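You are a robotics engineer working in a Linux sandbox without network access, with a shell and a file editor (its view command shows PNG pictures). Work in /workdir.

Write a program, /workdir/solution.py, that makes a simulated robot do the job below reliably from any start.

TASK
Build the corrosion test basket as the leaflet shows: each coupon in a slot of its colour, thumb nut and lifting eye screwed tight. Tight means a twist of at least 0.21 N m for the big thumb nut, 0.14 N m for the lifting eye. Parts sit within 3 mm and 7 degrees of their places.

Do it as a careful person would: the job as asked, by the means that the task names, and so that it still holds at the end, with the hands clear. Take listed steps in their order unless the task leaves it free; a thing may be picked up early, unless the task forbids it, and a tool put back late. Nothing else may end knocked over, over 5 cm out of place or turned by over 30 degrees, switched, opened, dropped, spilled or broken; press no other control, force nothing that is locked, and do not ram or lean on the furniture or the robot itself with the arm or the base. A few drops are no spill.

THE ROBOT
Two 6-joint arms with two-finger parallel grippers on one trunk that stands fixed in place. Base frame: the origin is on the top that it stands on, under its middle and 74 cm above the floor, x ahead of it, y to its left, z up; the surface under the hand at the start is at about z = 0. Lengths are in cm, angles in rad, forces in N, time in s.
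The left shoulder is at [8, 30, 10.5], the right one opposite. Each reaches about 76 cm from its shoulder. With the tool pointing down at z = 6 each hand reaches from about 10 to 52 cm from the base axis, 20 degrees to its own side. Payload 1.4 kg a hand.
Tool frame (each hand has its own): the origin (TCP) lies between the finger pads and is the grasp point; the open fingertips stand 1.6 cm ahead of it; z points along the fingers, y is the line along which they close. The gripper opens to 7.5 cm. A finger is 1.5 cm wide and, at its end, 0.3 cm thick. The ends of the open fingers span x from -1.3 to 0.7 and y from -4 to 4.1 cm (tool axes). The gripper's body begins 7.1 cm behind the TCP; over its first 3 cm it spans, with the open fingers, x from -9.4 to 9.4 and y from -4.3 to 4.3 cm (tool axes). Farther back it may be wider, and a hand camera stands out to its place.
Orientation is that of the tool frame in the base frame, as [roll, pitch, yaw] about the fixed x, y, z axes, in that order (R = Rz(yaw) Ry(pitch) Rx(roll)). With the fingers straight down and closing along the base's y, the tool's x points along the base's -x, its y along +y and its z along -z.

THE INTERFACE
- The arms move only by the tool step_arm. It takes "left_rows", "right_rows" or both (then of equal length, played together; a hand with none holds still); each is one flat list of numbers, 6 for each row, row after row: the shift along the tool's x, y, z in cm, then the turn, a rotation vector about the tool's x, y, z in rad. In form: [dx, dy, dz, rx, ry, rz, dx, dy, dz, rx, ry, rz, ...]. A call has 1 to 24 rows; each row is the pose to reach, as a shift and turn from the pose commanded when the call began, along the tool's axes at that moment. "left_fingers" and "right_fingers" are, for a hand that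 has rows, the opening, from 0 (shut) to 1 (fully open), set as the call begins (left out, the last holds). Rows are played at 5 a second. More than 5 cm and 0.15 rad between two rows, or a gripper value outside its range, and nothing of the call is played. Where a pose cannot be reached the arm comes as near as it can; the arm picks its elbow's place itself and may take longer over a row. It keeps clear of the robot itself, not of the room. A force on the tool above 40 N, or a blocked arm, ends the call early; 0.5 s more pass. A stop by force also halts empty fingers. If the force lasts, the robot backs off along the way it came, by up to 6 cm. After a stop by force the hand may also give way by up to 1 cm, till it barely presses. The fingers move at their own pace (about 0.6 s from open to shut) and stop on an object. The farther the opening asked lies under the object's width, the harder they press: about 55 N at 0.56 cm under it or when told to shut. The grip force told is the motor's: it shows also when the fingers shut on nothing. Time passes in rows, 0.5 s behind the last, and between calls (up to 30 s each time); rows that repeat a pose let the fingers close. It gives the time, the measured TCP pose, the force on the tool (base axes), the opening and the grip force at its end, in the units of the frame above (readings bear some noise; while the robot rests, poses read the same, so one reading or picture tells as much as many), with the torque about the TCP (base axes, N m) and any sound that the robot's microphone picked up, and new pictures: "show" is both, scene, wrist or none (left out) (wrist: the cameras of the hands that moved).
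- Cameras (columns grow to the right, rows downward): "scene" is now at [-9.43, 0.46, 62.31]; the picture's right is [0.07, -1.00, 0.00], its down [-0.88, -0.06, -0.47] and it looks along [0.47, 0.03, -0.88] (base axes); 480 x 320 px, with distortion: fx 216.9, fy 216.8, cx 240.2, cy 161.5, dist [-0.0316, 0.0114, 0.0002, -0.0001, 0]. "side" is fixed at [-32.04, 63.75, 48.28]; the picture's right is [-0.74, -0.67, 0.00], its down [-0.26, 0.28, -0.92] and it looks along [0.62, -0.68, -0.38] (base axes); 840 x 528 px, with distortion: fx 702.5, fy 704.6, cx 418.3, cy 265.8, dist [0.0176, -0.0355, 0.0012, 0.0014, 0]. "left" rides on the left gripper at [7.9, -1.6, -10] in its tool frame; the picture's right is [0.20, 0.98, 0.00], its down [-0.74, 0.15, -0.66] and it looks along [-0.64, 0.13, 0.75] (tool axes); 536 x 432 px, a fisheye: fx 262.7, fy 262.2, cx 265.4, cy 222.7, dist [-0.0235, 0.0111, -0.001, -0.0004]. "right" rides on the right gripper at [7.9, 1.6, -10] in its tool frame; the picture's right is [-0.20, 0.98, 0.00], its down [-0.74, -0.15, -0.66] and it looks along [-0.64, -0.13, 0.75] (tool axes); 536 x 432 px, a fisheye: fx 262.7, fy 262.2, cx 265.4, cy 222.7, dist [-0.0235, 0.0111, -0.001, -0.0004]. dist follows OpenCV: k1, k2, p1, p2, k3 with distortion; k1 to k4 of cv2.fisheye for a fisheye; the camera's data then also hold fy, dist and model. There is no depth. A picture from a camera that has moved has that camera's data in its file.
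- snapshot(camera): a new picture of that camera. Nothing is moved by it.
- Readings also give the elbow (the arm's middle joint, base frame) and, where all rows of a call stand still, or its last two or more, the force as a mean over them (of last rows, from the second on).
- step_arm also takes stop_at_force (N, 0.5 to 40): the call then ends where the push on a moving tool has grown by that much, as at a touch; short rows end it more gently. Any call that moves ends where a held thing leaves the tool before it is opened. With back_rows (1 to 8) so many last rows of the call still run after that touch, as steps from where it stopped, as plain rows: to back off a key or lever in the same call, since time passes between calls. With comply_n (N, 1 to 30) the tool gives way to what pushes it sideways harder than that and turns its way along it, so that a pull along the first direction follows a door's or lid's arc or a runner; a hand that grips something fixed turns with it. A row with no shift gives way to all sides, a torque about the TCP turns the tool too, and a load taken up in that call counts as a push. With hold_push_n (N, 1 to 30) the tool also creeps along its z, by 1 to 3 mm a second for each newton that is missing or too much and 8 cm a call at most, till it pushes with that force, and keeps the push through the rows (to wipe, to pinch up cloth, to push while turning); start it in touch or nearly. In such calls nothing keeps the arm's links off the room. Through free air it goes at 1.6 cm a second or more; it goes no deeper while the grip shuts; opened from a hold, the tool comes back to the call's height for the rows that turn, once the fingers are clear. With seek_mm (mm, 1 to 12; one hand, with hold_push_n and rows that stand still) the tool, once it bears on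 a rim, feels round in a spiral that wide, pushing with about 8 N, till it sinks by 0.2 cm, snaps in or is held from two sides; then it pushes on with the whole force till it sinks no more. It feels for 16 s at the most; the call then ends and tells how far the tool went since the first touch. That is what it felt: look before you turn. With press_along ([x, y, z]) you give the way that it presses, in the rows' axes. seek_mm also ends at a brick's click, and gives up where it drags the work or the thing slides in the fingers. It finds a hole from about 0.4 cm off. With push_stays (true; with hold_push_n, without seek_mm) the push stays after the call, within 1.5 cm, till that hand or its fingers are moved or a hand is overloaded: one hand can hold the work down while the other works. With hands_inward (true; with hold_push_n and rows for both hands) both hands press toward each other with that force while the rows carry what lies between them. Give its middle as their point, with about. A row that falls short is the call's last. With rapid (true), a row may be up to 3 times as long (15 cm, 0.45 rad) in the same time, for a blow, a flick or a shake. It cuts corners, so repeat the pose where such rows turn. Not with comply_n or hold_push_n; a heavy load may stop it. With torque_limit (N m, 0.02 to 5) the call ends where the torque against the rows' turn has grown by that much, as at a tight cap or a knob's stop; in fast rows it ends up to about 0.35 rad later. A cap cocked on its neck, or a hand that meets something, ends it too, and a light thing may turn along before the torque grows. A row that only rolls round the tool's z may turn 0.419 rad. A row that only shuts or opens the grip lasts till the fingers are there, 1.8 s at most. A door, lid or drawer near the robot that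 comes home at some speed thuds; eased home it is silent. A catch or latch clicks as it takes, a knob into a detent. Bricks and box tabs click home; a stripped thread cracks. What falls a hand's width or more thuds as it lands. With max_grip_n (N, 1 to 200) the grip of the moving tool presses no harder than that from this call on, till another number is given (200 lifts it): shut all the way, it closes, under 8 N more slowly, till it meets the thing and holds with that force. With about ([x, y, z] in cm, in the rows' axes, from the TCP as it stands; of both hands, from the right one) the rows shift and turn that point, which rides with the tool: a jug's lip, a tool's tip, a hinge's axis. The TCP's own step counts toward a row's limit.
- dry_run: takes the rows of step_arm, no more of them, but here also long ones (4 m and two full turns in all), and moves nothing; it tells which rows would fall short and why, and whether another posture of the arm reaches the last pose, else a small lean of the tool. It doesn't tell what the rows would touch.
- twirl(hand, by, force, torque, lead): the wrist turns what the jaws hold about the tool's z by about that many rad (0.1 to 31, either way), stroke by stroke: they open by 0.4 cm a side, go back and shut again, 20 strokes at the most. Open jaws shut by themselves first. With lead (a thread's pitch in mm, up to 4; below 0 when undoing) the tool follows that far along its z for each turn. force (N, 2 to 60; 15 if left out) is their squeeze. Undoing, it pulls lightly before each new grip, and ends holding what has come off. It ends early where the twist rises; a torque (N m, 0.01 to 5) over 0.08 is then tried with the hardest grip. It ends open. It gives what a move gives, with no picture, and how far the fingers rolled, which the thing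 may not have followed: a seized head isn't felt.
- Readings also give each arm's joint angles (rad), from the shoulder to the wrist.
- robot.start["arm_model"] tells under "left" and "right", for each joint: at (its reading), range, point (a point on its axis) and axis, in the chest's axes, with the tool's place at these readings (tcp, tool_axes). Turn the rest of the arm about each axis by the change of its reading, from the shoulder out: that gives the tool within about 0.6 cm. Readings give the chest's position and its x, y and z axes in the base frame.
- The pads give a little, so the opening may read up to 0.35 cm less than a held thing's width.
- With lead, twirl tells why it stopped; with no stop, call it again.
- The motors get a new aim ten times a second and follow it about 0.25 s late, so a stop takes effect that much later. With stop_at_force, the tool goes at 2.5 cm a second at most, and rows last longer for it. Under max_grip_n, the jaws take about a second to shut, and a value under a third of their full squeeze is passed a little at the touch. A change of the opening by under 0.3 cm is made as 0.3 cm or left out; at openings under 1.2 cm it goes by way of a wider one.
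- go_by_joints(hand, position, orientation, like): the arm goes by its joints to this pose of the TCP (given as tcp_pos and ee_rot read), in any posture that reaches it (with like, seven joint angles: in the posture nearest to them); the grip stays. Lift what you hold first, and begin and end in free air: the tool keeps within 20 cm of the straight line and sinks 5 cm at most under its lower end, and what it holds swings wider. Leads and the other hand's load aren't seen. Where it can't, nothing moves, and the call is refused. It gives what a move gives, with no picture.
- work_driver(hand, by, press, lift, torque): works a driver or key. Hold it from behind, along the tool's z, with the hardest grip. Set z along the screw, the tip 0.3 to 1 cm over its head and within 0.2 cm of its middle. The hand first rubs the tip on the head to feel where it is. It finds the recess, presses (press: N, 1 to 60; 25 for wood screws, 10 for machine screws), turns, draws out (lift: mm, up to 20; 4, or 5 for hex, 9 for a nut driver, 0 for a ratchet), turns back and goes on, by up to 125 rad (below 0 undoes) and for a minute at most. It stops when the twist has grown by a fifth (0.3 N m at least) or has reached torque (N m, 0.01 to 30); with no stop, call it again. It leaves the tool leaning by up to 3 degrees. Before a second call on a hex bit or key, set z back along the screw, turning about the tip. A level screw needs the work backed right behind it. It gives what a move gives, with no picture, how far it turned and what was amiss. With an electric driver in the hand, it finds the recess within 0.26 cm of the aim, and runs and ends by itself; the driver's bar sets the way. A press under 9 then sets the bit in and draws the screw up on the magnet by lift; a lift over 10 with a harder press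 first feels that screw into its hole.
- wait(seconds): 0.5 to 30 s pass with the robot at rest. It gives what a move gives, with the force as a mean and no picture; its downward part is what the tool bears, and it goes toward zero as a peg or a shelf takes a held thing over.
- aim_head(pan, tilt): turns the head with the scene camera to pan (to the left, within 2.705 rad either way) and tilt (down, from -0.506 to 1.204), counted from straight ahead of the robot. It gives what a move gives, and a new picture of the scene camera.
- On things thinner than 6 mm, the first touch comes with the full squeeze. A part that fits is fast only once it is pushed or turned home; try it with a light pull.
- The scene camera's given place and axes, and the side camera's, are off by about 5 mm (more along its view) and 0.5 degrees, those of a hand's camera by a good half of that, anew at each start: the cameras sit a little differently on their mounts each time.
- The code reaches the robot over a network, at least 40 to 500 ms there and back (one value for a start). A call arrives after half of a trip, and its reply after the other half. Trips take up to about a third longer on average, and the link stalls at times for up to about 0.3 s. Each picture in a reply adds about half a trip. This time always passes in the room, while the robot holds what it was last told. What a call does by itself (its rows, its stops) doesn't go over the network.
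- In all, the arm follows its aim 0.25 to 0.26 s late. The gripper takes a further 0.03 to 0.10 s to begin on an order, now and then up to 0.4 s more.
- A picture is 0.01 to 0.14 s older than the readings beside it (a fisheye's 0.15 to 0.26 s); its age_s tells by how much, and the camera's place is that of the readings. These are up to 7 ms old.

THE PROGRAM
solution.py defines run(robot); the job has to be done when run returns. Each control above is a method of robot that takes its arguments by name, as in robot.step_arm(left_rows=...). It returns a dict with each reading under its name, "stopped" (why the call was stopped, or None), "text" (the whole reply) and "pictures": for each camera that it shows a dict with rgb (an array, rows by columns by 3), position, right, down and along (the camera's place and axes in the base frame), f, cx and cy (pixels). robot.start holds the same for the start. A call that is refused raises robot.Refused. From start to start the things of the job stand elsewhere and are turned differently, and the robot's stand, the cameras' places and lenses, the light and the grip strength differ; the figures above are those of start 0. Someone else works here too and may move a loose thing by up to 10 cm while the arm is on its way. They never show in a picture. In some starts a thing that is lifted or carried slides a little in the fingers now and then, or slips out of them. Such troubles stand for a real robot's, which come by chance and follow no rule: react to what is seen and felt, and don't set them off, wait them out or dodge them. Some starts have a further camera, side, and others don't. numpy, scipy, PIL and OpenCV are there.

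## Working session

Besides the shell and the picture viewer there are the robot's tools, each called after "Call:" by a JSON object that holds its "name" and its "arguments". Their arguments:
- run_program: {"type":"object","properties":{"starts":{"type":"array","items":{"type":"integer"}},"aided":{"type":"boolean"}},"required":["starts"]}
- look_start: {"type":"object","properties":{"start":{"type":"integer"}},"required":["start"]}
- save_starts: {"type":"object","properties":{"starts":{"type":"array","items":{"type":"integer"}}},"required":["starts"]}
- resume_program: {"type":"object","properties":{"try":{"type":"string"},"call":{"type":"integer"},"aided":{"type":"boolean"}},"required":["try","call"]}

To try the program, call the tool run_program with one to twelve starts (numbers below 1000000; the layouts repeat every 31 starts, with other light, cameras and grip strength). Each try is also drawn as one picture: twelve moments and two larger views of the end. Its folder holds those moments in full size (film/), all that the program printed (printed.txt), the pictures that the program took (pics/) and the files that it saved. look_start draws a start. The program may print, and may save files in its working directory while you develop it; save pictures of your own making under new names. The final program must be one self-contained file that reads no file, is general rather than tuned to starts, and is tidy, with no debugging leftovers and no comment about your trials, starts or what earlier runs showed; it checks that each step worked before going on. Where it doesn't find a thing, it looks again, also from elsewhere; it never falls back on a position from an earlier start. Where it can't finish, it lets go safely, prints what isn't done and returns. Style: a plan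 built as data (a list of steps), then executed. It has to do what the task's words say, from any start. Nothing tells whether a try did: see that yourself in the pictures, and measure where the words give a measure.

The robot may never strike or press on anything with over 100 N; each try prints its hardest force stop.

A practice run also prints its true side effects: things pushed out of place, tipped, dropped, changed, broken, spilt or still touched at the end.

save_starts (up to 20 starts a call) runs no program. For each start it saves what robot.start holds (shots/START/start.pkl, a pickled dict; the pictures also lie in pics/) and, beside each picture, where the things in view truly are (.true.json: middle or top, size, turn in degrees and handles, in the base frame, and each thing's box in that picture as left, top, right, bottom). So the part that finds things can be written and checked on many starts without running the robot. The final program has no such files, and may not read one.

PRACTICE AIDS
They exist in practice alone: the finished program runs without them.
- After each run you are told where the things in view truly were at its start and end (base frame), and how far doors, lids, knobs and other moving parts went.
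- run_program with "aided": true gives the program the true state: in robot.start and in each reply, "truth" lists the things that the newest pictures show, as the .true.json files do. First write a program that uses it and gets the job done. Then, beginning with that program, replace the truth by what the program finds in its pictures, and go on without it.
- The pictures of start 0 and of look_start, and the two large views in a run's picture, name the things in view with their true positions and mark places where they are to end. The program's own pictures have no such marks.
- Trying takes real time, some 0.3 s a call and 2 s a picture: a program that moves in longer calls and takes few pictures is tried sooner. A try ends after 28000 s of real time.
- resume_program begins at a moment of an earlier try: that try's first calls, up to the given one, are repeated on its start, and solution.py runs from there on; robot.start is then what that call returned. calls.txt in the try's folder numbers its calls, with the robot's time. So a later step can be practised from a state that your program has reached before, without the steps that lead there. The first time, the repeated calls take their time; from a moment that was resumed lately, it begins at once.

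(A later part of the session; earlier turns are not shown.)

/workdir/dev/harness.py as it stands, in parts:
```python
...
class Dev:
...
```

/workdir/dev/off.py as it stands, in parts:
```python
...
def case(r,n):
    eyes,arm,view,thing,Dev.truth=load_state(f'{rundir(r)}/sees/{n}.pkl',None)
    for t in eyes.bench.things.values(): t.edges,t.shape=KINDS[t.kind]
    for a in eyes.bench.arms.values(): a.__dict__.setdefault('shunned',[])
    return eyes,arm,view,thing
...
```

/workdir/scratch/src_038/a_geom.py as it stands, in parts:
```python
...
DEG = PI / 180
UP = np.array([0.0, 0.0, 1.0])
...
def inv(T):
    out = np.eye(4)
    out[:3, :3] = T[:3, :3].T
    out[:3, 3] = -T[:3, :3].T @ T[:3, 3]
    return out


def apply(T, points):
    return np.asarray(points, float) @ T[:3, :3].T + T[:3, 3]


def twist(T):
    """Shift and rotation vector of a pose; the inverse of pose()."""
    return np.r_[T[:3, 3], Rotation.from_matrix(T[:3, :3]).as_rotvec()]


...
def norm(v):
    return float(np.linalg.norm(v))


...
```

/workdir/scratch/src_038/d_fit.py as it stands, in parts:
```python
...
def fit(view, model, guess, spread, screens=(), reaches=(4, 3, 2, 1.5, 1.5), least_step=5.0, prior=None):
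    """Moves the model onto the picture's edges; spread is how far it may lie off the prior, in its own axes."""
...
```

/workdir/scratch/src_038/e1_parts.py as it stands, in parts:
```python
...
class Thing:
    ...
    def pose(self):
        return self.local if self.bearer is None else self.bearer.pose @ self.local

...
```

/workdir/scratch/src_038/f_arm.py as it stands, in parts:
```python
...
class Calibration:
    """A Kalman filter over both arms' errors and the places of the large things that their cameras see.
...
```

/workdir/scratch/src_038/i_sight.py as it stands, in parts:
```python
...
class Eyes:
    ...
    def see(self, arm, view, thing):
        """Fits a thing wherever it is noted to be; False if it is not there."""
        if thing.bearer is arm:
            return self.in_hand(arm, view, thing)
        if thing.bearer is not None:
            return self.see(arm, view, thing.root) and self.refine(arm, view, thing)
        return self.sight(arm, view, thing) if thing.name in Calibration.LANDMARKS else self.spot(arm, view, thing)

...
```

```bash
cd /workdir && awk '/STATE 52 3/,/STATE 204/' runs/038_start151/log.txt | grep -av "sight_\|spot_\|refine_\|in_hand_\|=route\|=settle\|take_aim" | cut -c1-190 | head -75; sed -n '/def aiming_poses/,/def station/p' src/h_plan.py
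```

```text
[  52  135.9] STATE 52 3 fit carrier
[  52  135.9] fit <fit carrier>
[  52  135.9] .fetch <fit carrier>
[  52  135.9] ..review
[  53  135.9] ..pick carrier grip(2.1 left w2.4 lean -25/25 to foot)
[  55  141.0] ...=see True left carrier est [21.82 29.82  0.11] yaw -156.4 tilt 0.1 TRUE [22.0, 30.1, 1.8] z0 0.0 yaw -155.0 tilt 0
[  58  147.8] ...=fingers None tcp [21.83 29.29  3.9 ] lean 25 gap 2.34 F [ 1.1  0.5 -1. ] lag [ 1  1  0 -5  3  1]
[  59  150.1] ..=pick None tcp [21.83 29.27  6.86] lean 25 gap 2.34 F [ 0.1  2.2 -4.1] lag [  4  -3 -11  26  31  -2]
[  59  150.1] .insert carrier 13.30 1.50
[  62  157.1] ...=see True left carrier est [25.53 -1.31 16.46] yaw 126.2 tilt 0.4 inhand [-1.12 -0.02  3.63] TRUE [25.4, -1.1, 17.6] z0 15.6 yaw 127.0 tilt 2
[  62  157.1] ...=see True left foot est [25.83  8.99  0.09] yaw 125.5 tilt 0.5 TRUE [25.7, 9.7, 7.4] z0 0.0 yaw 126.0 tilt 0
[  65  164.8] ...=push_to 1.79 to 11.90 rel [-0.37 -0.34 13.69 -0.89  3.09  0.35] F [-1.2 -1.5  5.7]
[  65  164.8] ..=enter False carrier at 0.39
[  66  166.4] ..=push_to -0.03 to 14.10 rel [-0.01 -0.14 14.07 -0.05  0.06  0.33] F [-0.3 -1.  -2.9]
[  68  169.2] ...=see True left carrier est [25.8  -1.64 16.87] yaw 125.5 tilt 0.6 inhand [-1.12 -0.02  3.64] TRUE [25.8, -1.3, 18.0] z0 16.0 yaw 126.0 tilt 2
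[  68  169.2] ...=see True left foot est [25.81  8.91  0.08] yaw 125.7 tilt 0.5 TRUE [25.7, 9.7, 7.4] z0 0.0 yaw 126.0 tilt 0
[  72  179.4] ...=push_to 1.78 to 11.90 rel [-0.39 -0.35 13.68 -1.19  3.04  0.08] F [-2.2 -0.8  4.8]
[  72  179.4] ..=enter False carrier at 0.38
[  73  181.0] ..=push_to -0.03 to 14.10 rel [ 0.01 -0.05 14.07 -0.22  0.03 -0.17] F [-0.2  0.3 -3.9]
[  75  183.8] ...=see True left carrier est [25.96 -1.69 16.97] yaw 125.9 tilt 0.4 inhand [-1.12 -0.02  3.64] TRUE [25.9, -1.3, 18.0] z0 16.0 yaw 126.0 tilt 2
[  75  183.8] ...=see True left foot est [25.92  8.88  0.09] yaw 125.7 tilt 0.3 TRUE [25.7, 9.7, 7.4] z0 0.0 yaw 126.0 tilt 0
[  79  194.2] ...=push_to 1.76 to 11.90 rel [-0.38 -0.33 13.66 -1.13  3.1   0.15] F [-2.2  0.1  4.7]
[  79  194.2] ..=enter False carrier at 0.36
[  80  195.8] ..=push_to -0.06 to 14.10 rel [-0.04 -0.08 14.04 -0.02 -0.21 -0.02] F [ 0.3  0.6 -4.6]
[  82  198.6] ...=see True left carrier est [26.01 -1.82 16.83] yaw 125.7 tilt 0.7 inhand [-1.12 -0.02  3.64] TRUE [26.0, -1.4, 17.9] z0 15.9 yaw 126.0 tilt 2
[  82  198.6] ...=see True left foot est [25.9   8.81  0.06] yaw 125.3 tilt 0.3 TRUE [25.7, 9.7, 7.4] z0 0.0 yaw 126.0 tilt 0
[  86  209.0] ...=push_to 1.80 to 11.90 rel [-0.43 -0.25 13.7  -0.69  3.29  0.02] F [-2.2  1.1  2.4]
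[  86  209.0] ..=enter False carrier at 0.40
[  87  210.7] ..=push_to -0.03 to 14.10 rel [-0.02 -0.13 14.07 -0.49 -0.15 -0.09] F [ 0.5  0.2 -3.6]
[  89  213.4] ...=see True left carrier est [25.97 -1.56 16.84] yaw 125.4 tilt 0.5 inhand [-1.12 -0.02  3.65] TRUE [25.9, -1.2, 17.9] z0 15.9 yaw 126.0 tilt 2
[  89  213.4] ...=see True left foot est [25.9   8.83  0.06] yaw 125.3 tilt 0.3 TRUE [25.7, 9.7, 7.4] z0 0.0 yaw 126.0 tilt 0
[  93  223.6] ...=push_to 1.77 to 11.90 rel [-0.34 -0.37 13.67 -1.13  2.63  0.02] F [-0.6  0.   4.4]
[  93  223.6] ..=enter False carrier at 0.37
[  94  225.2] ..=push_to -0.04 to 14.10 rel [-0.06  0.05 14.06 -0.14 -0.16 -0.17] F [ 0.4  0.7 -2.8]
[  96  228.0] ...=see True left carrier est [25.95 -1.62 16.66] yaw 125.0 tilt 0.9 inhand [-1.12 -0.02  3.65] TRUE [25.9, -1.2, 17.8] z0 15.7 yaw 126.0 tilt 2
[  96  228.0] ...=see True left foot est [25.9   8.77  0.07] yaw 125.0 tilt 0.4 TRUE [25.7, 9.7, 7.4] z0 0.0 yaw 126.0 tilt 0
[  99  235.7] ...=push_to 1.76 to 11.90 rel [-0.33 -0.43 13.66 -1.07  3.09  0.21] F [-1.6 -0.5  5. ]
[  99  235.7] ..=enter False carrier at 0.36
[ 100  237.3] ..=push_to -0.09 to 14.10 rel [ 0.04  0.08 14.01  0.04 -0.23 -0.15] F [ 0.3  0.  -4.3]
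[ 102  240.2] ...=see True left carrier est [25.87 -1.65 16.72] yaw 125.0 tilt 0.9 inhand [-1.12 -0.02  3.65] TRUE [25.8, -1.2, 17.8] z0 15.8 yaw 126.0 tilt 2
[ 102  240.2] ...=see True left foot est [25.95  8.74  0.04] yaw 125.6 tilt 0.2 TRUE [25.7, 9.7, 7.4] z0 0.0 yaw 126.0 tilt 0
[ 105  248.0] ...=push_to 1.80 to 11.90 rel [-0.29 -0.4  13.7  -0.87  3.09  0.3 ] F [-1.4  0.1  4.7]
[ 105  248.0] ..=enter False carrier at 0.40
[ 106  249.6] ..=push_to -0.03 to 14.10 rel [ 0.01 -0.01 14.07 -0.35 -0.18  0.03] F [ 1.7  0.5 -3.9]
[ 108  252.3] ...=see True left carrier est [26.07 -1.74 16.83] yaw 125.9 tilt 0.5 inhand [-1.12 -0.02  3.65] TRUE [25.9, -1.3, 18.0] z0 15.9 yaw 126.0 tilt 2
[ 108  252.3] ...=see True left foot est [26.02  8.82  0.05] yaw 125.3 tilt 0.2 TRUE [25.7, 9.7, 7.4] z0 0.0 yaw 126.0 tilt 0
[ 111  260.2] ...=push_to 1.79 to 11.90 rel [-0.32 -0.24 13.69 -0.98  2.7   0.12] F [-1.8  0.5  3.7]
[ 111  260.2] ..=enter False carrier at 0.39
[ 112  261.8] ..=push_to -0.15 to 14.10 rel [-0.02 -0.03 13.95  0.12 -0.23 -0.04] F [ 0.5  0.2 -4.9]
[ 114  264.6] ...=see True left carrier est [25.93 -1.88 16.7 ] yaw 125.3 tilt 1.0 inhand [-1.13 -0.02  3.65] TRUE [25.9, -1.4, 17.7] z0 15.7 yaw 126.0 tilt 3
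[ 114  264.6] ...=see True left foot est [25.93  8.65  0.11] yaw 124.9 tilt 0.2 TRUE [25.7, 9.7, 7.4] z0 0.0 yaw 126.0 tilt 0
[ 118  274.8] ...=push_to 1.72 to 11.90 rel [-0.39 -0.44 13.62 -1.05  2.94  0.23] F [-1.7  1.1  3.8]
[ 118  274.8] ..=enter False carrier at 0.32
[ 119  276.3] ..=push_to -0.33 to 14.10 rel [-0.05  0.02 13.77 -0.01 -0.58  0.03] F [ 0.3  0.3 -3.3]
[ 121  279.2] ...=see True left carrier est [26.02 -2.04 16.77] yaw 124.8 tilt 0.9 inhand [-1.13 -0.02  3.64] TRUE [25.9, -1.5, 17.9] z0 15.9 yaw 125.0 tilt 2
[ 121  279.2] ...=see True left foot est [26.02  8.68  0.06] yaw 126.1 tilt 0.1 TRUE [25.7, 9.7, 7.4] z0 0.0 yaw 126.0 tilt 0
[ 125  289.4] ...=push_to 1.80 to 11.90 rel [-0.37 -0.34 13.7  -1.14  3.15 -0.03] F [-2.2  0.7  4.1]
[ 125  289.4] ..=enter False carrier at 0.40
[ 126  291.0] ..=push_to -0.17 to 14.10 rel [ 0.01 -0.01 13.93 -0.27 -0.31 -0.14] F [-0.4 -0.2 -4.1]
[ 128  293.8] ...=see True left carrier est [25.91 -1.9  16.15] yaw 124.4 tilt 0.8 inhand [-1.39 -0.01  4.13] TRUE [25.8, -1.4, 17.3] z0 15.3 yaw 125.0 tilt 2
[ 128  293.8] ...=see True left foot est [26.    8.82  0.05] yaw 125.7 tilt 0.2 TRUE [25.7, 9.7, 7.4] z0 0.0 yaw 126.0 tilt 0
[ 132  304.1] ...=push_to 1.72 to 11.90 rel [-0.34 -0.44 13.62 -1.27  2.92  0.2 ] F [-1.6  0.4  3.1]
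[ 132  304.1] ..=enter False carrier at 0.32
[ 133  305.7] ..=push_to -0.18 to 14.10 rel [-0.07  0.09 13.92  0.02 -0.23 -0.1 ] F [ 0.1  0.7 -4.3]
[ 135  308.5] ...=see True left carrier est [30.98 -0.39 16.55] yaw 123.1 tilt 2.8 inhand [-1.55 -0.02  4.18] TRUE [30.8, 0.0, 17.8] z0 15.5 yaw 123.0 tilt 4
[ 135  308.5] ...=see True left foot est [26.05  8.96 -0.09] yaw 126.5 tilt 0.5 TRUE [25.7, 9.7, 7.4] z0 0.0 yaw 126.0 tilt 0
[ 140  320.9] ...=push_to 0.12 to 11.90 rel [ 0.23 -0.13 12.02 -0.33 -0.39  0.07] F [ 0.   0.8 -3.7]
[ 140  320.9] ..=enter True carrier at -1.28
[ 141  322.7] ..=push_to 0.02 to 9.80 rel [ 0.26 -0.26  9.82 -0.48 -0.42  0.18] F [-1.3  1.3 -2.9]
[ 142  324.7] ..=push_to 0.36 to 7.30 rel [ 0.25 -0.15  7.66 -0.5  -0.46  0.32] F [ 0.8  0.2 -1.8]
[ 143  326.6] ..=push_to 0.46 to 4.80 rel [ 0.25 -0.18  5.26 -0.34 -0.08  0.91] F [-1.7  0.4  0.6]
[ 147  335.8] ...=push_to 1.19 to 0.50 rel [ 0.24 -0.13  1.69 -0.8   0.04  0.05] F [-5.8  1.5  2.7]
[ 147  335.8] ..=enter False carrier at 0.19
[ 151  344.1] ...=push_to 1.12 to 0.50 rel [ 0.2  -0.13  1.62 -0.79  0.14 -0.27] F [-6.1  1.1  7. ]
[ 151  344.1] ..=enter False carrier at 0.12
    def aiming_poses(self, arm, thing, entry):
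        """Tool poses near the part's entry from which the camera sees past what the hand holds, the best first.

        The end of a slender part should show against the bare bench."""
        bench, options = self.bench, []
        asides = (7.5, 10.5, 13.5) if thing.shape[0][4] > 3 else (0.5, 2.5, 4.0, 5.5)
        standing = [solid for other in bench.things.values() if not other.held for solid in other.solids(other.pose)]
        shifts = [polar(aside, yaw, rise) for aside in asides for yaw in YAWS[::2] for rise in (1.6, 3.0)]
        tools = np.array([moved(entry, shift) @ inv(thing.local) for shift in shifts])
        room = bench.room(tools, bench.balls(arm, arm.gap), bench.obstacles(arm)).min(1)
        marks = [polar(5.6, yaw, 2.0) for yaw in YAWS[::2]] + [z * UP for z in (6, 9, 12, 14.5)]
        marks = np.r_[apply(bench.things["foot"].pose, marks), [entry[:3, 3]] * 4]
        for T, shift, slack, free in zip(tools, shifts, arm.slack(tools), room):
            if slack > 0.03 and free > 0.3:
                camera = T @ arm.mount
                solids = [solid_at(T, solid) for solid in hand_solids(arm.gap)] + thing.solids(T @ thing.local)
                ahead = apply(inv(camera), marks)
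                clear = ~hidden(camera[:3, 3], marks, solids, 0.2) & (np.hypot(*ahead.T[:2]) < 1.1 * ahead[:, 2])
                merit = 5 * min(clear.mean(), 0.75) + min(slack / 0.2, 1) + min(free, 1) - 0.13 * norm(shift)
                if thing.kind in ("coupon", "guard"):
                    ends = apply(T @ thing.local, np.outer([-1.5, -0.7, 0, 1, 2.5], UP))
                    merit -= hidden(camera[:3, 3], ends, standing, 0.4).mean()
                    merit -= hidden(camera[:3, 3], 3 * ends[:3] - 2 * camera[:3, 3], standing, 0.4).mean()
                options.append((merit, T))
        chosen = []
        for _, T in sorted(options, key=lambda option: -option[0]):
            if all(norm((T - other)[:3, 3]) > 3 for other in chosen):
                chosen.append(T)
        return chosen

    def rehearse(self, steps, station, limit):
        """The cost of the steps with the foot at this station; gives up at the limit."""
        things, cost = self.bench.things, 1.5 * max(17 - station[0, 3], 0)
        before = [(thing, thing.local, thing.bearer) for thing in things.values()]
        things["foot"].local = station
        for step in steps:
            if cost >= limit:
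                break
            thing = things[step.part]
            goal = Goal(things[step.on].pose @ step.seat, things[step.on], step.depth + 0.8)
            if step.action == "screw":
                merit = self.stroke(thing, goal.pose).merit
            else:
                merit = self.direct(thing, [goal]).merit
                by_detour = 0.45 * max(merits.max() for merits in goal.merits.values())
                if merit < by_detour and thing.bearer is None:
                    liftable = max(self.picks(arm, thing, handle, thing.grounded).max() for arm, handle in goal.merits)
                    merit = max(merit, min(0.45 * liftable, by_detour))
            thing.local, thing.bearer = step.seat, things[step.on]
            cost += penalty(merit)
        for thing, local, bearer in before:
            thing.local, thing.bearer = local, bearer
        return cost

    def clearing(self, steps):
        """A part that lies where the foot would stand best, and a grip that moves it aside; None if there is none."""
        things = self.bench.things
        gap = lambda step: norm(things[step.part].middle[:2] - BEST_STATION) - things[step.part].shape[0][4]
        for step in sorted((step for step in steps if step.action == "fit"), key=gap):
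            thing = things[step.part]
            if thing.bearer is None and gap(step) < 9:
                goal = Goal(at(*BEST_STATION) @ step.seat, things[step.on], step.depth + 0.8)
                grip = self.detour(thing, [goal], 11 + thing.shape[0][4])
                if grip.merit > 0.85:
                    return thing, grip
        return None

    def station(self, steps):
```

```bash
cd /workdir && cat tools/fits.py | head -30; awk '/STATE 52 3/,/STATE 204/' runs/038_start151/log.txt | head -40 | cut -c1-220; ls runs/038_start151/ runs/038_start151/sees | head -30; cat src/d_fit.py
```

```text
import sys,glob
from PIL import Image
run=sorted(glob.glob(f'/workdir/runs/*{sys.argv[1]}*'))[-1]; ids=[]
for a in sys.argv[2:]:
    ids+=list(range(int(a.split('-')[0]),int(a.split('-')[-1])+1))
import os
ims=[Image.open(f'{run}/fits/{i:03d}.jpg') for i in ids if os.path.exists(f'{run}/fits/{i:03d}.jpg')]
S=400 if len(ims)>6 else 520; cols=4 if len(ims)>6 else 3
for i in ims: i.thumbnail((S,S))
rows=[ims[k:k+cols] for k in range(0,len(ims),cols)]
W=Image.new('RGB',(max(sum(i.width for i in r) for r in rows),sum(max(i.height for i in r) for r in rows))); y=0
for r in rows:
    x=0
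    for i in r: W.paste(i,(x,y)); x+=i.width
    y+=max(i.height for i in r)
W.save('/workdir/scratch/a.png')
[  52  135.9] STATE 52 3 fit carrier
[  52  135.9] fit <fit carrier>
[  52  135.9] .fetch <fit carrier>
[  52  135.9] ..review
[  53  135.9] ..pick carrier grip(2.1 left w2.4 lean -25/25 to foot)
[  53  135.9] ...=route [[-0.66 -0.18  2.38  1.18  0.36 -0.96]] left to [21.83 29.41  6.45] lean 25
[  55  141.0]   fit30 sight_keeper share 1.00 n 102 moved [-0.15  0.13 -0.17  0.22  0.18 -0.49]
[  55  141.0]   fit31 sight_carrier share 1.00 n 182 moved [ 0.02  0.02 -0.   -0.06 -0.16 -0.86]
[  55  141.0] ...=see True left carrier est [21.82 29.82  0.11] yaw -156.4 tilt 0.1 TRUE [22.0, 30.1, 1.8] z0 0.0 yaw -155.0 tilt 0
[  57  145.8] ...=settle None miss [ 0.1  -0.06  0.08] rot [-0.17 -0.09  0.09] droop [ 1  0 -2 -2  3  0]
[  58  147.8] ...=fingers None tcp [21.83 29.29  3.9 ] lean 25 gap 2.34 F [ 1.1  0.5 -1. ] lag [ 1  1  0 -5  3  1]
[  59  150.1] ..=pick None tcp [21.83 29.27  6.86] lean 25 gap 2.34 F [ 0.1  2.2 -4.1] lag [  4  -3 -11  26  31  -2]
[  59  150.1] .insert carrier 13.30 1.50
[  59  150.1] ..take_aim carrier 13.30
[  59  150.1] ...=route [[-0.68 -0.41  2.2   1.42  0.37 -0.96],[-1.33  0.02  1.43  1.28  0.43 -1.72],[-1.33  0.24  1.39  1.45  0.43 -1.72]] left to [25.01 -1.33 20.18] lean 25
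[  62  157.1]   fit32 in_hand_carrier share 0.96 n 173 moved [ 0.01 -0.02 -0.02 -0.02 -0.2   0.  ]
[  62  157.1]   fit33 in_hand_carrier share 0.96 n 173 moved [ 0.03 -0.02 -0.06 -0.02 -0.2   0.  ]
[  62  157.1]   fit34 in_hand_carrier share 0.96 n 173 moved [ 0.01 -0.02 -0.02 -0.02 -0.2   0.  ]
[  62  157.1]   fit35 in_hand_carrier share 0.97 n 175 moved [ 0.01 -0.02 -0.02 -0.03 -0.21  0.  ]
[  62  157.1]   fit36 in_hand_carrier share 0.97 n 175 moved [ 0.01 -0.02 -0.02 -0.03 -0.21  0.  ]
[  62  157.1]   fit37 in_hand_carrier share 0.97 n 175 moved [ 0.01 -0.02 -0.02 -0.03 -0.21  0.  ]
[  62  157.1] ...=see True left carrier est [25.53 -1.31 16.46] yaw 126.2 tilt 0.4 inhand [-1.12 -0.02  3.63] TRUE [25.4, -1.1, 17.6] z0 15.6 yaw 127.0 tilt 2
[  62  157.1]   fit38 sight_foot share 0.91 n 95 moved [-0.08  0.08  0.31  0.22 -0.77 -0.73]
[  62  157.1] ...=see True left foot est [25.83  8.99  0.09] yaw 125.5 tilt 0.5 TRUE [25.7, 9.7, 7.4] z0 0.0 yaw 126.0 tilt 0
[  64  162.1] ...=settle None miss [ 0.01 -0.05  0.01] rot [ 0.05 -0.1  -0.25] droop [ 1  0 -2 -2  3  0]
[  65  164.8] ...=push_to 1.79 to 11.90 rel [-0.37 -0.34 13.69 -0.89  3.09  0.35] F [-1.2 -1.5  5.7]
[  65  164.8] ..=enter False carrier at 0.39
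[  66  166.4] ..=push_to -0.03 to 14.10 rel [-0.01 -0.14 14.07 -0.05  0.06  0.33] F [-0.3 -1.  -2.9]
[  66  166.4] ..take_aim carrier 13.30
[  66  166.4] ...=route [[-1.2  -0.13  1.71  1.44  0.42 -1.86],[-1.32  0.26  1.34  1.47  0.43 -1.74]] left to [25.46 -1.69 20.65] lean 25
[  68  169.2]   fit39 in_hand_carrier share 0.96 n 173 moved [ 0.17  0.01 -0.34  0.01  0.1  -0.01]
[  68  169.2]   fit40 in_hand_carrier share 0.96 n 173 moved [ 0.09  0.01 -0.16  0.01  0.1  -0.  ]
[  68  169.2]   fit41 in_hand_carrier share 0.96 n 173 moved [-0.03  0.01  0.05  0.01  0.09 -0.  ]
[  68  169.2]   fit42 in_hand_carrier share 0.97 n 176 moved [ 0.17  0.01 -0.34  0.    0.09 -0.01]
[  68  169.2]   fit43 in_hand_carrier share 0.97 n 176 moved [ 0.09  0.01 -0.16  0.01  0.09 -0.01]
[  68  169.2]   fit44 in_hand_carrier share 0.97 n 176 moved [-0.03  0.01  0.05  0.01  0.08 -0.01]
[  68  169.2] ...=see True left carrier est [25.8  -1.64 16.87] yaw 125.5 tilt 0.6 inhand [-1.12 -0.02  3.64] TRUE [25.8, -1.3, 18.0] z0 16.0 yaw 126.0 tilt 2
[  68  169.2]   fit45 sight_foot share 0.89 n 93 moved [ 0.07  0.07 -0.12  0.22 -0.59 -0.17]
[  68  169.2] ...=see True left foot est [25.81  8.91  0.08] yaw 125.7 tilt 0.5 TRUE [25.7, 9.7, 7.4] z0 0.0 yaw 126.0 tilt 0
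[  71  176.8] ...=settle None miss [-0.01 -0.03 -0.  ] rot [-0.19 -0.12 -0.22] droop [ 1  1 -2 -1  5 -1]
runs/038_start151/:
calls.txt
film
film.png
fits
log.txt
pics
printed.txt
sees
solution.py
states

runs/038_start151/sees:
101.pkl
102.pkl
108.pkl
109.pkl
11.pkl
115.pkl
116.pkl
119.pkl
120.pkl
126.pkl
127.pkl
13.pkl
133.pkl
134.pkl
136.pkl
137.pkl
14.pkl
def visible_edges(view, model, T, screens):
    """The model's edges at pose T that no screen (a solid in the base frame) hides, in the model's own axes."""
    edges = model(apply(inv(T), view.pose[:3, 3]))
    points = apply(T, edges[:, :3])
    return edges[view.inside(view.project(points)) & ~hidden(view.pose[:3, 3], points, screens, 0.12)]


def search(view, model, guesses, span, step, screens=(), plane=np.eye(3)[:2]):
    """Slides the model from each guess over a grid in the plane of two axes. Returns the pose that matches best."""
    smooth = cv2.GaussianBlur(view.rgb, (0, 0), 1.3)
    slope_u, slope_v = (cv2.Sobel(smooth, -1, *order, scale=1 / 8) for order in ((1, 0), (0, 1)))
    grid = np.arange(-round(span / step), round(span / step) + 1) * step
    shifts = np.array([(x, y) for x in grid for y in grid if np.hypot(x, y) <= span + step / 2]) @ plane
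    to_camera, best = inv(view.pose), (guesses[0], 0.0)
    for guess in guesses:
        edges = placed(to_camera @ guess, visible_edges(view, model, guess, screens))
        if len(edges) < 8:
            continue
        points = edges[:, :3] + (shifts @ to_camera[:3, :3].T)[:, None]
        uv = view.pixels(points)
        along = view.pixels(edges[:, :3] + 0.01 * edges[:, 3:6]) - view.pixels(edges[:, :3])
        along /= np.maximum(np.linalg.norm(along, axis=1, keepdims=True), 1e-9)
        u, v = uv[..., 0].astype(np.float32), uv[..., 1].astype(np.float32)
        du, dv = cv2.remap(slope_u, u, v, cv2.INTER_LINEAR), cv2.remap(slope_v, u, v, cv2.INTER_LINEAR)
        inward = du * along[:, 1:] - dv * along[:, :1]
        askew = np.sqrt(((du * along[:, :1] + dv * along[:, 1:]) ** 2).mean(2))
        height = np.where(edges[:, 9] > 0, np.sqrt((inward ** 2).mean(2)), (inward * edges[:, 6:9]).sum(2))
        score = (height / (np.abs(height) + 2 * askew + 3) * view.inside(uv)).sum(1)
        if score.max() > best[1]:
            best = moved(guess, shifts[score.argmax()]), score.max()
    return best[0]


class Fit:
    """A model's pose after fitting, how well the picture fixes it, and the share of its edges that were found."""

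    def __init__(self, T, information, share, count):
        self.pose, self.information, self.share, self.count = T, information, share, count


def fit(view, model, guess, spread, screens=(), reaches=(4, 3, 2, 1.5, 1.5), least_step=5.0, prior=None):
    """Moves the model onto the picture's edges; spread is how far it may lie off the prior, in its own axes."""
    T, to_camera = guess, inv(view.pose)
    prior = guess if prior is None else prior
    stiffness = np.diag(1 / np.square(spread))
    for reach in reaches:
        edges = visible_edges(view, model, T, screens)
        if len(edges) < 6:
            return Fit(T, np.zeros((6, 6)), 0.0, 0)
        uv, normal, offset, height = find_edges(view, placed(to_camera @ T, edges), reach)
        nudged = [apply(to_camera @ T @ pose(d[:3], d[3:]), edges[:, :3]) for d in np.eye(6) * 1e-4]
        J = np.stack([((view.pixels(p) - uv) * normal).sum(1) for p in nudged], 1) / 1e-4
        trust = np.where(height > least_step, height / (height + 3 * least_step), 0) / 0.35 ** 2
        pull = stiffness @ twist(inv(T) @ prior)
        d, scale = np.zeros(6), reach / 2
        for _ in range(5):
            weight = trust / (1 + ((offset - J @ d) / scale) ** 2) ** 2
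            information = J.T @ (weight[:, None] * J)
            d = np.linalg.solve(information + stiffness, J.T @ (weight * offset) + pull)
            scale = max(0.85 * scale, reach / 3)
        T = T @ pose(d[:3], d[3:])
    found = (trust > 0) & (np.abs(offset - J @ d) < 0.6)
    return Fit(T, information, float(found.mean()), int(found.sum()))
```

```bash
cd /workdir && python3 tools/fits.py 038_start151 35 38 45; grep -a "sight_\|=see" runs/038_start151/log.txt | head -42 | cut -c1-170
```

```text
[  11   25.2]   fit3 sight_keeper share 1.00 n 66 moved [ 0.42  0.09 -0.56  1.69  1.08 -0.07]
[  11   25.2]   fit4 sight_keeper share 1.00 n 102 moved [ 0.01 -0.    0.01  0.   -0.09  0.65]
[  11   25.2] ..=see True left keeper est [41.63 30.37  0.  ] yaw -159.1 tilt 0.1 TRUE [41.4, 31.0, 1.2] z0 0.0 yaw -35.0 tilt 0
[  13   29.1]   fit5 sight_carrier share 0.98 n 59 moved [ 0.28  0.06 -0.3   0.01  0.45 -0.09]
[  13   29.1]   fit6 sight_carrier share 0.98 n 215 moved [-0.02  0.01 -0.03  0.13  0.01  1.05]
[  13   29.1] ..=see True left carrier est [21.97 29.46  0.01] yaw -159.0 tilt 0.1 TRUE [22.0, 30.1, 1.8] z0 0.0 yaw -155.0 tilt 0
[  15   33.6]   fit7 sight_carrier share 0.95 n 206 moved [ 0.08  0.04  0.11  0.35 -0.23  0.29]
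[  15   33.6]   fit8 sight_foot share 0.93 n 105 moved [ 0.1  -0.13 -0.19 -0.82  0.31  0.15]
[  15   33.6]   fit9 sight_foot share 0.89 n 115 moved [-0.01  0.01 -0.01  0.07  0.05  2.76]
[  15   33.6] ..=see True left foot est [22.92 13.42  0.08] yaw 169.8 tilt 0.5 TRUE [23.0, 14.0, 7.4] z0 0.0 yaw 170.0 tilt 0
[  17   38.6]   fit10 sight_keeper share 0.99 n 101 moved [-0.25 -0.03 -0.23  0.34 -0.03  0.44]
[  17   38.6] ..=see True left eye est [38.51 19.94  1.45] yaw 37.6 tilt 103.0 TRUE [39.8, 18.2, 0.8] z0 -0.7 yaw 38.0 tilt 104
[  19   42.0]   fit12 sight_keeper share 1.00 n 102 moved [-0.01 -0.    0.02  0.3  -0.13  0.15]
[  19   42.0] ..=see True left sleeve est [38.74 11.94  0.03] yaw -0.0 tilt 0.0 TRUE [38.7, 12.2, 2.0] z0 0.0 yaw 2.0 tilt 0
[  21   44.8] ..=see True left nut est [39.9   6.59  0.12] yaw -0.0 tilt 0.0 TRUE [39.8, 6.9, 0.7] z0 0.0 yaw 80.0 tilt 0
[  23   48.2]   fit15 sight_rack share 0.88 n 380 moved [-0.21  0.16  0.39 -1.23  0.11  0.21]
[  23   48.2] ..=see True left rack est [23.89 -8.96  0.79] yaw -11.1 tilt 1.2
[  25   54.7]   fit16 sight_rack share 0.89 n 385 moved [-0.06  0.18  0.42 -1.35  0.15 -0.2 ]
[  25   54.7] ..=see True left rack est [23.87 -9.07  0.82] yaw -11.3 tilt 1.4
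[  30   75.4]   fit17 sight_foot share 0.84 n 109 moved [ 0.11 -0.32 -0.39  0.79 -2.16 -5.01]
[  30   75.4] ..=see True right foot est [22.77 13.57  0.01] yaw 170.2 tilt 0.1 TRUE [23.0, 14.0, 7.4] z0 0.0 yaw 170.0 tilt 0
[  32   79.3]   fit18 sight_rack share 0.87 n 372 moved [ 0.03 -0.15  0.06 -0.25 -0.15 -0.26]
[  32   79.3] ..=see True right rack est [23.97 -9.04 -0.02] yaw -11.3 tilt 0.1
[  38  106.4]   fit19 sight_keeper share 1.00 n 92 moved [-0.21  0.01 -0.2   0.49 -0.21  0.1 ]
[  38  106.4]   fit20 sight_foot share 0.87 n 112 moved [ 0.03  0.08  0.04  0.62  0.09 -0.61]
[  38  106.4] ..=see True left foot est [22.96 13.55  0.18] yaw 170.5 tilt 0.5 TRUE [23.0, 14.0, 7.4] z0 0.0 yaw 170.0 tilt 0
[  46  124.0] ..=see True left foot est [25.44  9.11  2.58] yaw 125.2 tilt 0.8 inhand [ 3.77  0.   11.81] TRUE [25.6, 9.7, 9.7] z0 2.1 yaw 126.0 tilt 1
[  52  135.9]   fit27 sight_carrier share 1.00 n 74 moved [-0.15  0.04 -0.32  0.11 -0.2   0.02]
[  52  135.9]   fit28 sight_foot share 0.95 n 108 moved [-0.13  0.09 -0.14  0.45  0.44  0.14]
[  52  135.9]   fit29 sight_foot share 0.92 n 119 moved [-0.01  0.   -0.01  0.04  0.06  0.46]
[  52  135.9] ....=see True left foot est [25.51  9.28  0.2 ] yaw 126.3 tilt 0.6 TRUE [25.7, 9.7, 7.4] z0 0.0 yaw 126.0 tilt 0
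[  55  141.0]   fit30 sight_keeper share 1.00 n 102 moved [-0.15  0.13 -0.17  0.22  0.18 -0.49]
[  55  141.0]   fit31 sight_carrier share 1.00 n 182 moved [ 0.02  0.02 -0.   -0.06 -0.16 -0.86]
[  55  141.0] ...=see True left carrier est [21.82 29.82  0.11] yaw -156.4 tilt 0.1 TRUE [22.0, 30.1, 1.8] z0 0.0 yaw -155.0 tilt 0
[  62  157.1] ...=see True left carrier est [25.53 -1.31 16.46] yaw 126.2 tilt 0.4 inhand [-1.12 -0.02  3.63] TRUE [25.4, -1.1, 17.6] z0 15.6 yaw 127.0 tilt 2
[  62  157.1]   fit38 sight_foot share 0.91 n 95 moved [-0.08  0.08  0.31  0.22 -0.77 -0.73]
[  62  157.1] ...=see True left foot est [25.83  8.99  0.09] yaw 125.5 tilt 0.5 TRUE [25.7, 9.7, 7.4] z0 0.0 yaw 126.0 tilt 0
[  68  169.2] ...=see True left carrier est [25.8  -1.64 16.87] yaw 125.5 tilt 0.6 inhand [-1.12 -0.02  3.64] TRUE [25.8, -1.3, 18.0] z0 16.0 yaw 126.0 tilt 2
[  68  169.2]   fit45 sight_foot share 0.89 n 93 moved [ 0.07  0.07 -0.12  0.22 -0.59 -0.17]
[  68  169.2] ...=see True left foot est [25.81  8.91  0.08] yaw 125.7 tilt 0.5 TRUE [25.7, 9.7, 7.4] z0 0.0 yaw 126.0 tilt 0
[  75  183.8] ...=see True left carrier est [25.96 -1.69 16.97] yaw 125.9 tilt 0.4 inhand [-1.12 -0.02  3.64] TRUE [25.9, -1.3, 18.0] z0 16.0 yaw 126.0 tilt 2
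[  75  183.8]   fit52 sight_foot share 0.92 n 96 moved [ 0.04 -0.01 -0.09  0.17 -0.35 -0.12]
```

View /workdir/scratch/a.png

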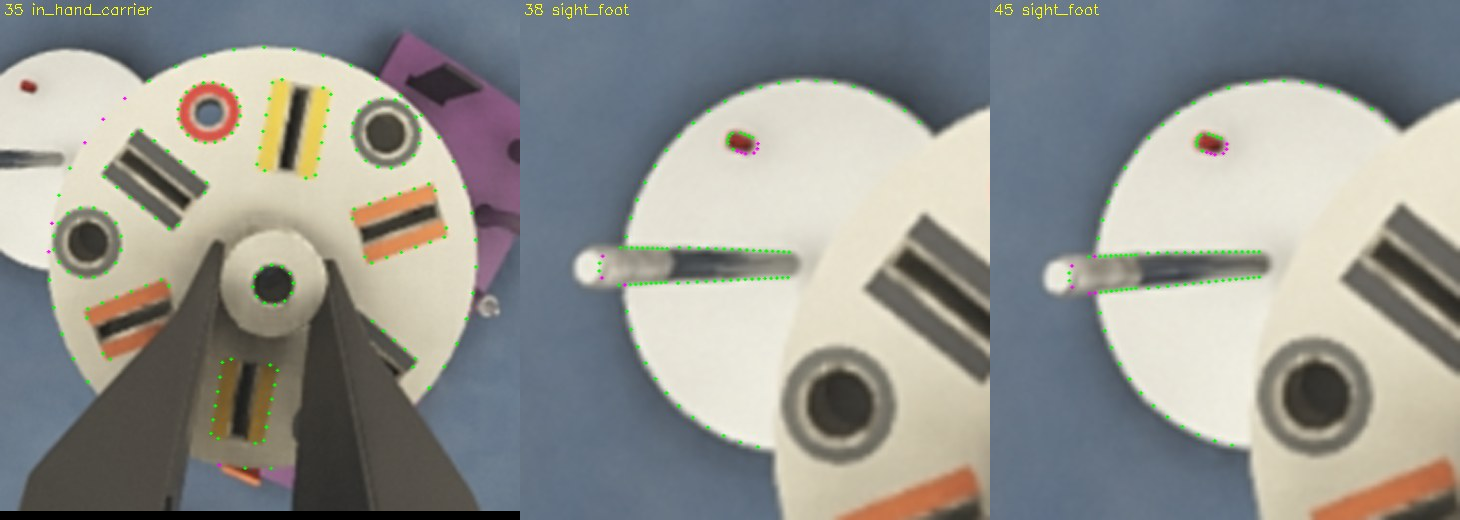

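```bash
cd /workdir && grep -n "def foot_edges" -A22 src/e1_parts.py; grep -n "def find_edges" -A24 src/c_vision.py; sed -n 1,200p dev/trace.py | grep -n "sees" -B12 -A12 | head -70; nproc
```

```text
37:def foot_edges(eye):
38-    pin = [flanks(eye, PIN, 0.28, 1.5, 3.0, REDDER, 4), near_arc(eye, PIN + 1.5 * UP, 0.28, REDDER, 3, 0.6),
39-           near_arc(eye, PIN + 3.0 * UP, 0.26, REDDER, 4, 0.6, far=True)]
40-    plate = unhidden(eye, [ring((0, 0, 1.5), 5.985, RED, 60)] + pin, prism(0.55, 1.6, ROD_TOP))
41-    return np.r_[plate, rod_edges(eye)]
42-
43-
44-def carrier_marks():
45-    z, inner, outer, half = 1.82, 2.446, 4.76, 0.73
46-    mark = np.concatenate(
47-        [line((inner, -half, z), (outer, -half, z), dark(BLUE)), line((outer, half, z), (inner, half, z), dark(BLUE))]
48-        + [line((x, a, z), (x, b, z), dark(BLUE), 1) for x, a, b in
49-           ((outer, -half, -0.3), (outer, 0.3, half), (inner, half, 0.3), (inner, -0.3, -half))])
50-    return np.concatenate([placed(at(0, 0, 0, i * PI / 3), mark) for i in range(6)]
51-                          + [ring(polar(HOLE_RADIUS, a, z), 0.894, dark(GREY), 16) for a in HOLE_ANGLES]
52-                          + [ring(PIN + z * UP, 0.755, REDDER, 20), ring((0, 0, 1.8), 5.6, RED, 48)])
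53-
54-
55-CARRIER_MARKS = carrier_marks()
56-
57-
58-def carrier_edges(eye):
59-    return np.r_[unhidden(eye, [CARRIER_MARKS], prism(1.3, 1.8, 3.65)), ring((0, 0, 3.6), 0.45, dark(GREY), 12)]
139:def find_edges(view, edges, reach):
140-    """Looks across each edge (in camera axes) for a step in the picture.
141-
142-    Returns the edge's pixel, its outward normal, the step's offset along that normal, and the step's height."""
143-    uv = view.pixels(edges[:, :3])
144-    along = view.pixels(edges[:, :3] + 0.01 * edges[:, 3:6]) - uv
145-    along /= np.maximum(np.linalg.norm(along, axis=1, keepdims=True), 1e-9)
146-    normal = np.c_[-along[:, 1], along[:, 0]]
147-    offsets = np.arange(-np.ceil(reach) - 2.5, np.ceil(reach) + 2.6, 0.5)
148-    across = uv[:, None] + offsets[:, None] * normal[:, None]
149-    colours = sum(view.sample(across + side * along[:, None]) for side in (-0.8, 0, 0.8)) / 3
150-    slopes = -cv2.filter2D(colours, -1, SLOPE_KERNEL, borderType=cv2.BORDER_REPLICATE)
151-    height = np.where(edges[:, 9:] > 0, np.sqrt((slopes ** 2).mean(2)), np.einsum("nkc,nc->nk", slopes, edges[:, 6:9]))
152-    left, middle, right = height[:, :-2], height[:, 1:-1], height[:, 2:]
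153-    offsets = offsets[1:-1]
154-    merit = np.where((middle >= left) & (middle > right) & (np.abs(offsets) <= reach), np.maximum(middle, 0), 0)
155-    merit = np.sqrt(merit) * np.exp(-0.5 * (offsets / reach) ** 2)
156-    rows, best = np.arange(len(uv)), merit.argmax(1)
157-    a, b, c = left[rows, best], middle[rows, best], right[rows, best]
158-    offset = offsets[best] + 0.25 * np.clip((c - a) / np.maximum(2 * b - a - c, 1e-6), -1, 1)
159-    offset -= GLOW * np.sign(slopes[rows, best + 1].sum(1))
160-    return uv, normal, offset, np.where((merit[rows, best] > 0) & view.inside(uv), b, 0)
161-
162-
47-_trace(Arm, 'fingers', lambda s, *a: armline(s), False)
48-_trace(Bench, 'route', lambda s, arm, goal, *a: f'{arm.side} to {goal[:3, 3]} lean {180 - tilt_of(goal) / DEG:.0f}', False)
49-_trace(Builder, 'sweep', lambda s, arm, *a: armline(arm) + f' M {arm.torque[2]} tw {arm.twisting():.2f}', False)
50-_trace(Planner, 'station', lambda s, *a: '', False)
51-_ti = Trouble.__init__
52-def _tinit(s, *a): _ti(s, *a); log('TROUBLE', *a)
53-Trouble.__init__ = _tinit
54-View.__getstate__ = lambda s: {**s.__dict__, 'rgb': cv2.imencode('.png', s.rgb.astype(np.uint8))[1]}
55-View.__setstate__ = lambda s, d: s.__dict__.update({**d, 'rgb': cv2.imdecode(d['rgb'], 1).astype(np.float32)})
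56-_see = Eyes.see
57-def _see_saved(self, arm, view, thing):
58-    if sys._getframe(1).f_code.co_name != 'see' and not os.environ.get('OFFLINE'):
59:        os.makedirs('sees', exist_ok=True); c, self.bench.clutter = self.bench.clutter, None
60:        dump((self, arm, view, thing, Dev.truth), f'sees/{Dev.n + 1}.pkl'); self.bench.clutter = c
61-    return _see(self, arm, view, thing)
62-Eyes.see = _see_saved
2
```

```bash
cd /workdir && sed -n 1,36p src/e1_parts.py; cat > dev/t1.py <<'EOF'
# how far the foot's fitted tilt is from a fit that tries several tilts
exec(open('/workdir/dev/off.py').read().split("if __name__")[0])
import re
Dev.logf=open(os.devnull,'w')
_fit=[c.cell_contents for c in (fit.__closure__ or ())]
def free_fit(eyes,arm,view,thing):
    family=eyes.bench.family(thing)
    shown=[m for m in family if m.kind in Calibration.LANDMARKS]
    model,screens=eyes.model(thing.pose,shown,family),eyes.screens(arm,family)
    T=thing.pose; way=view.pose[:3,3]-T[:3,3]; axis=np.cross(UP,way); axis/=norm(axis)
    out=[]
    for a in (0,-1.2,1.2,-2.4,2.4):
        G=T.copy(); G[:3,:3]=pose(rotvec=axis*a*DEG)[:3,:3]@T[:3,:3]
        out.append(fit(view,model,G,[.5,.5,.5,.03,.03,.05],screens,(3,2,1.5,1.5)))
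    b=max(out,key=lambda f:f.count)
    d=twist(inv(T)@b.pose)
    tip=lambda P: apply(P,[0,0,14.8])
    return out[0].count,b.count,norm(d[3:5])/DEG,tip(b.pose)-tip(T)
for r in sys.argv[1:]:
  for d in sorted(glob.glob(f'/workdir/runs/{r}')):
    run=d.split('/')[-1]; res=[]
    for f in sorted(int(os.path.basename(p)[:-4]) for p in glob.glob(d+'/sees/*.pkl')):
        eyes,arm,view,thing=case(run,f)
        if thing.name!='foot' or thing.held: continue
        fam=eyes.bench.family(thing)
        if any(m.kind in('nut','eye') for m in fam): break
        if not eyes.see(arm,view,thing): continue
        c0,c1,tilt,dt=free_fit(eyes,arm,view,thing)
        res.append((f,arm.side[0],c0,c1,tilt,norm(dt[:2])))
    a=np.array([x[2:] for x in res])
    print(run,len(res),'tilt med/max',np.median(a[:,2]).round(2),a[:,2].max().round(2),'tip med/max',np.median(a[:,3]).round(2),a[:,3].max().round(2),[f'{x[0]}{x[1]}:{x[2]}>{x[3]},{x[4]:.1f},{x[5]:.2f}' for x in res if x[5]>.15][:6],flush=True)
EOF
time python3 dev/t1.py '038_start15[1-4]'
```

```text
# ---------------------------------------------------------------- the parts
# Each part has its origin in the middle of its underside, z up.

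REDDER, BLUER, PALER = (0.7, -0.7, 0), (-0.7, 0, 0.7), (1.2, 0, -0.9)
AXIS = np.zeros(3)
ROD_TOP = 14.8
SLOT_RADIUS, HOLE_RADIUS, PIN = 3.6, 4.6, polar(4.2, -PI / 2)
HOLE_ANGLES = (90 * DEG, 210 * DEG, 330 * DEG)
EYE_RING = 3.06


def finger_edges(gap):
    edges = []
    for side in (1, -1):
        corners = (FINGER_OUTLINE + [0, gap / 2, 0]) * [1, side, 1]
        for i, (count, trim) in enumerate(((8, 0.4), (7, 0.3), (1, 0), (3, 0.25), (10, 0.4))):
            edges.append(line(corners[i], corners[i + 1], None, count, trim))
    return np.concatenate(edges)


def hand_solids(gap):
    hulls = [ConvexHull((np.array(piece) + [0, gap / 2, 0]) * [1, side, 1]).equations * [1, 1, 1, -1]
             for piece in FINGER_PIECES for side in (1, -1)]
    return hulls + [block((-10, -6, -20), (1.2, 6, -6.6))]


def unhidden(eye, edges, *solids):
    edges = np.concatenate(edges)
    return edges[~hidden(eye, edges[:, :3], solids, 0.0)]


def rod_edges(eye):
    return np.r_[flanks(eye, AXIS, 0.4, 1.8, 11.5, None, 16), flanks(eye, AXIS, 0.365, 12.0, ROD_TOP - 0.1, None, 10),
                 near_arc(eye, (0, 0, ROD_TOP), 0.34, None, 4, 0.55, far=True)]

Traceback (most recent call last):
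  File "/workdir/dev/t1.py", line 27, in <module>
    if not eyes.see(arm,view,thing): continue
           ~~~~~~~~^^^^^^^^^^^^^^^^
  File "<string>", line 2495, in _see_saved
  File "<string>", line 2453, in g
  File "<string>", line 1842, in see
  File "<string>", line 1747, in sight
  File "<string>", line 2389, in fit
TypeError: 'list' object is not callable

real	0m1.065s
user	0m0.999s
sys	0m0.116s
```

```bash
cd /workdir && sed -i '/^_fit=/d' dev/t1.py && time python3 dev/t1.py '038_start15[1-4]'
```

```text
038_start151 31 tilt med/max 0.11 2.41 tip med/max 0.03 0.54 ['28l:120>123,1.1,0.17', '45l:95>96,1.6,0.39', '52l:96>97,1.4,0.34', '66l:89>93,2.1,0.52', '73l:83>89,2.0,0.53', '80l:83>87,2.1,0.53']
038_start152 19 tilt med/max 0.15 2.06 tip med/max 0.03 0.51 ['18l:112>120,1.1,0.24', '44l:80>82,2.1,0.51']
038_start153 22 tilt med/max 0.05 2.64 tip med/max 0.01 0.55 ['19l:111>111,1.0,0.24', '50l:182>196,2.1,0.45', '57l:184>186,2.6,0.55']
038_start154 22 tilt med/max 0.06 2.26 tip med/max 0.01 0.47 ['36l:94>98,2.0,0.47', '153r:159>165,2.3,0.44']
real	0m27.431s
user	0m26.784s
sys	0m0.885s
```

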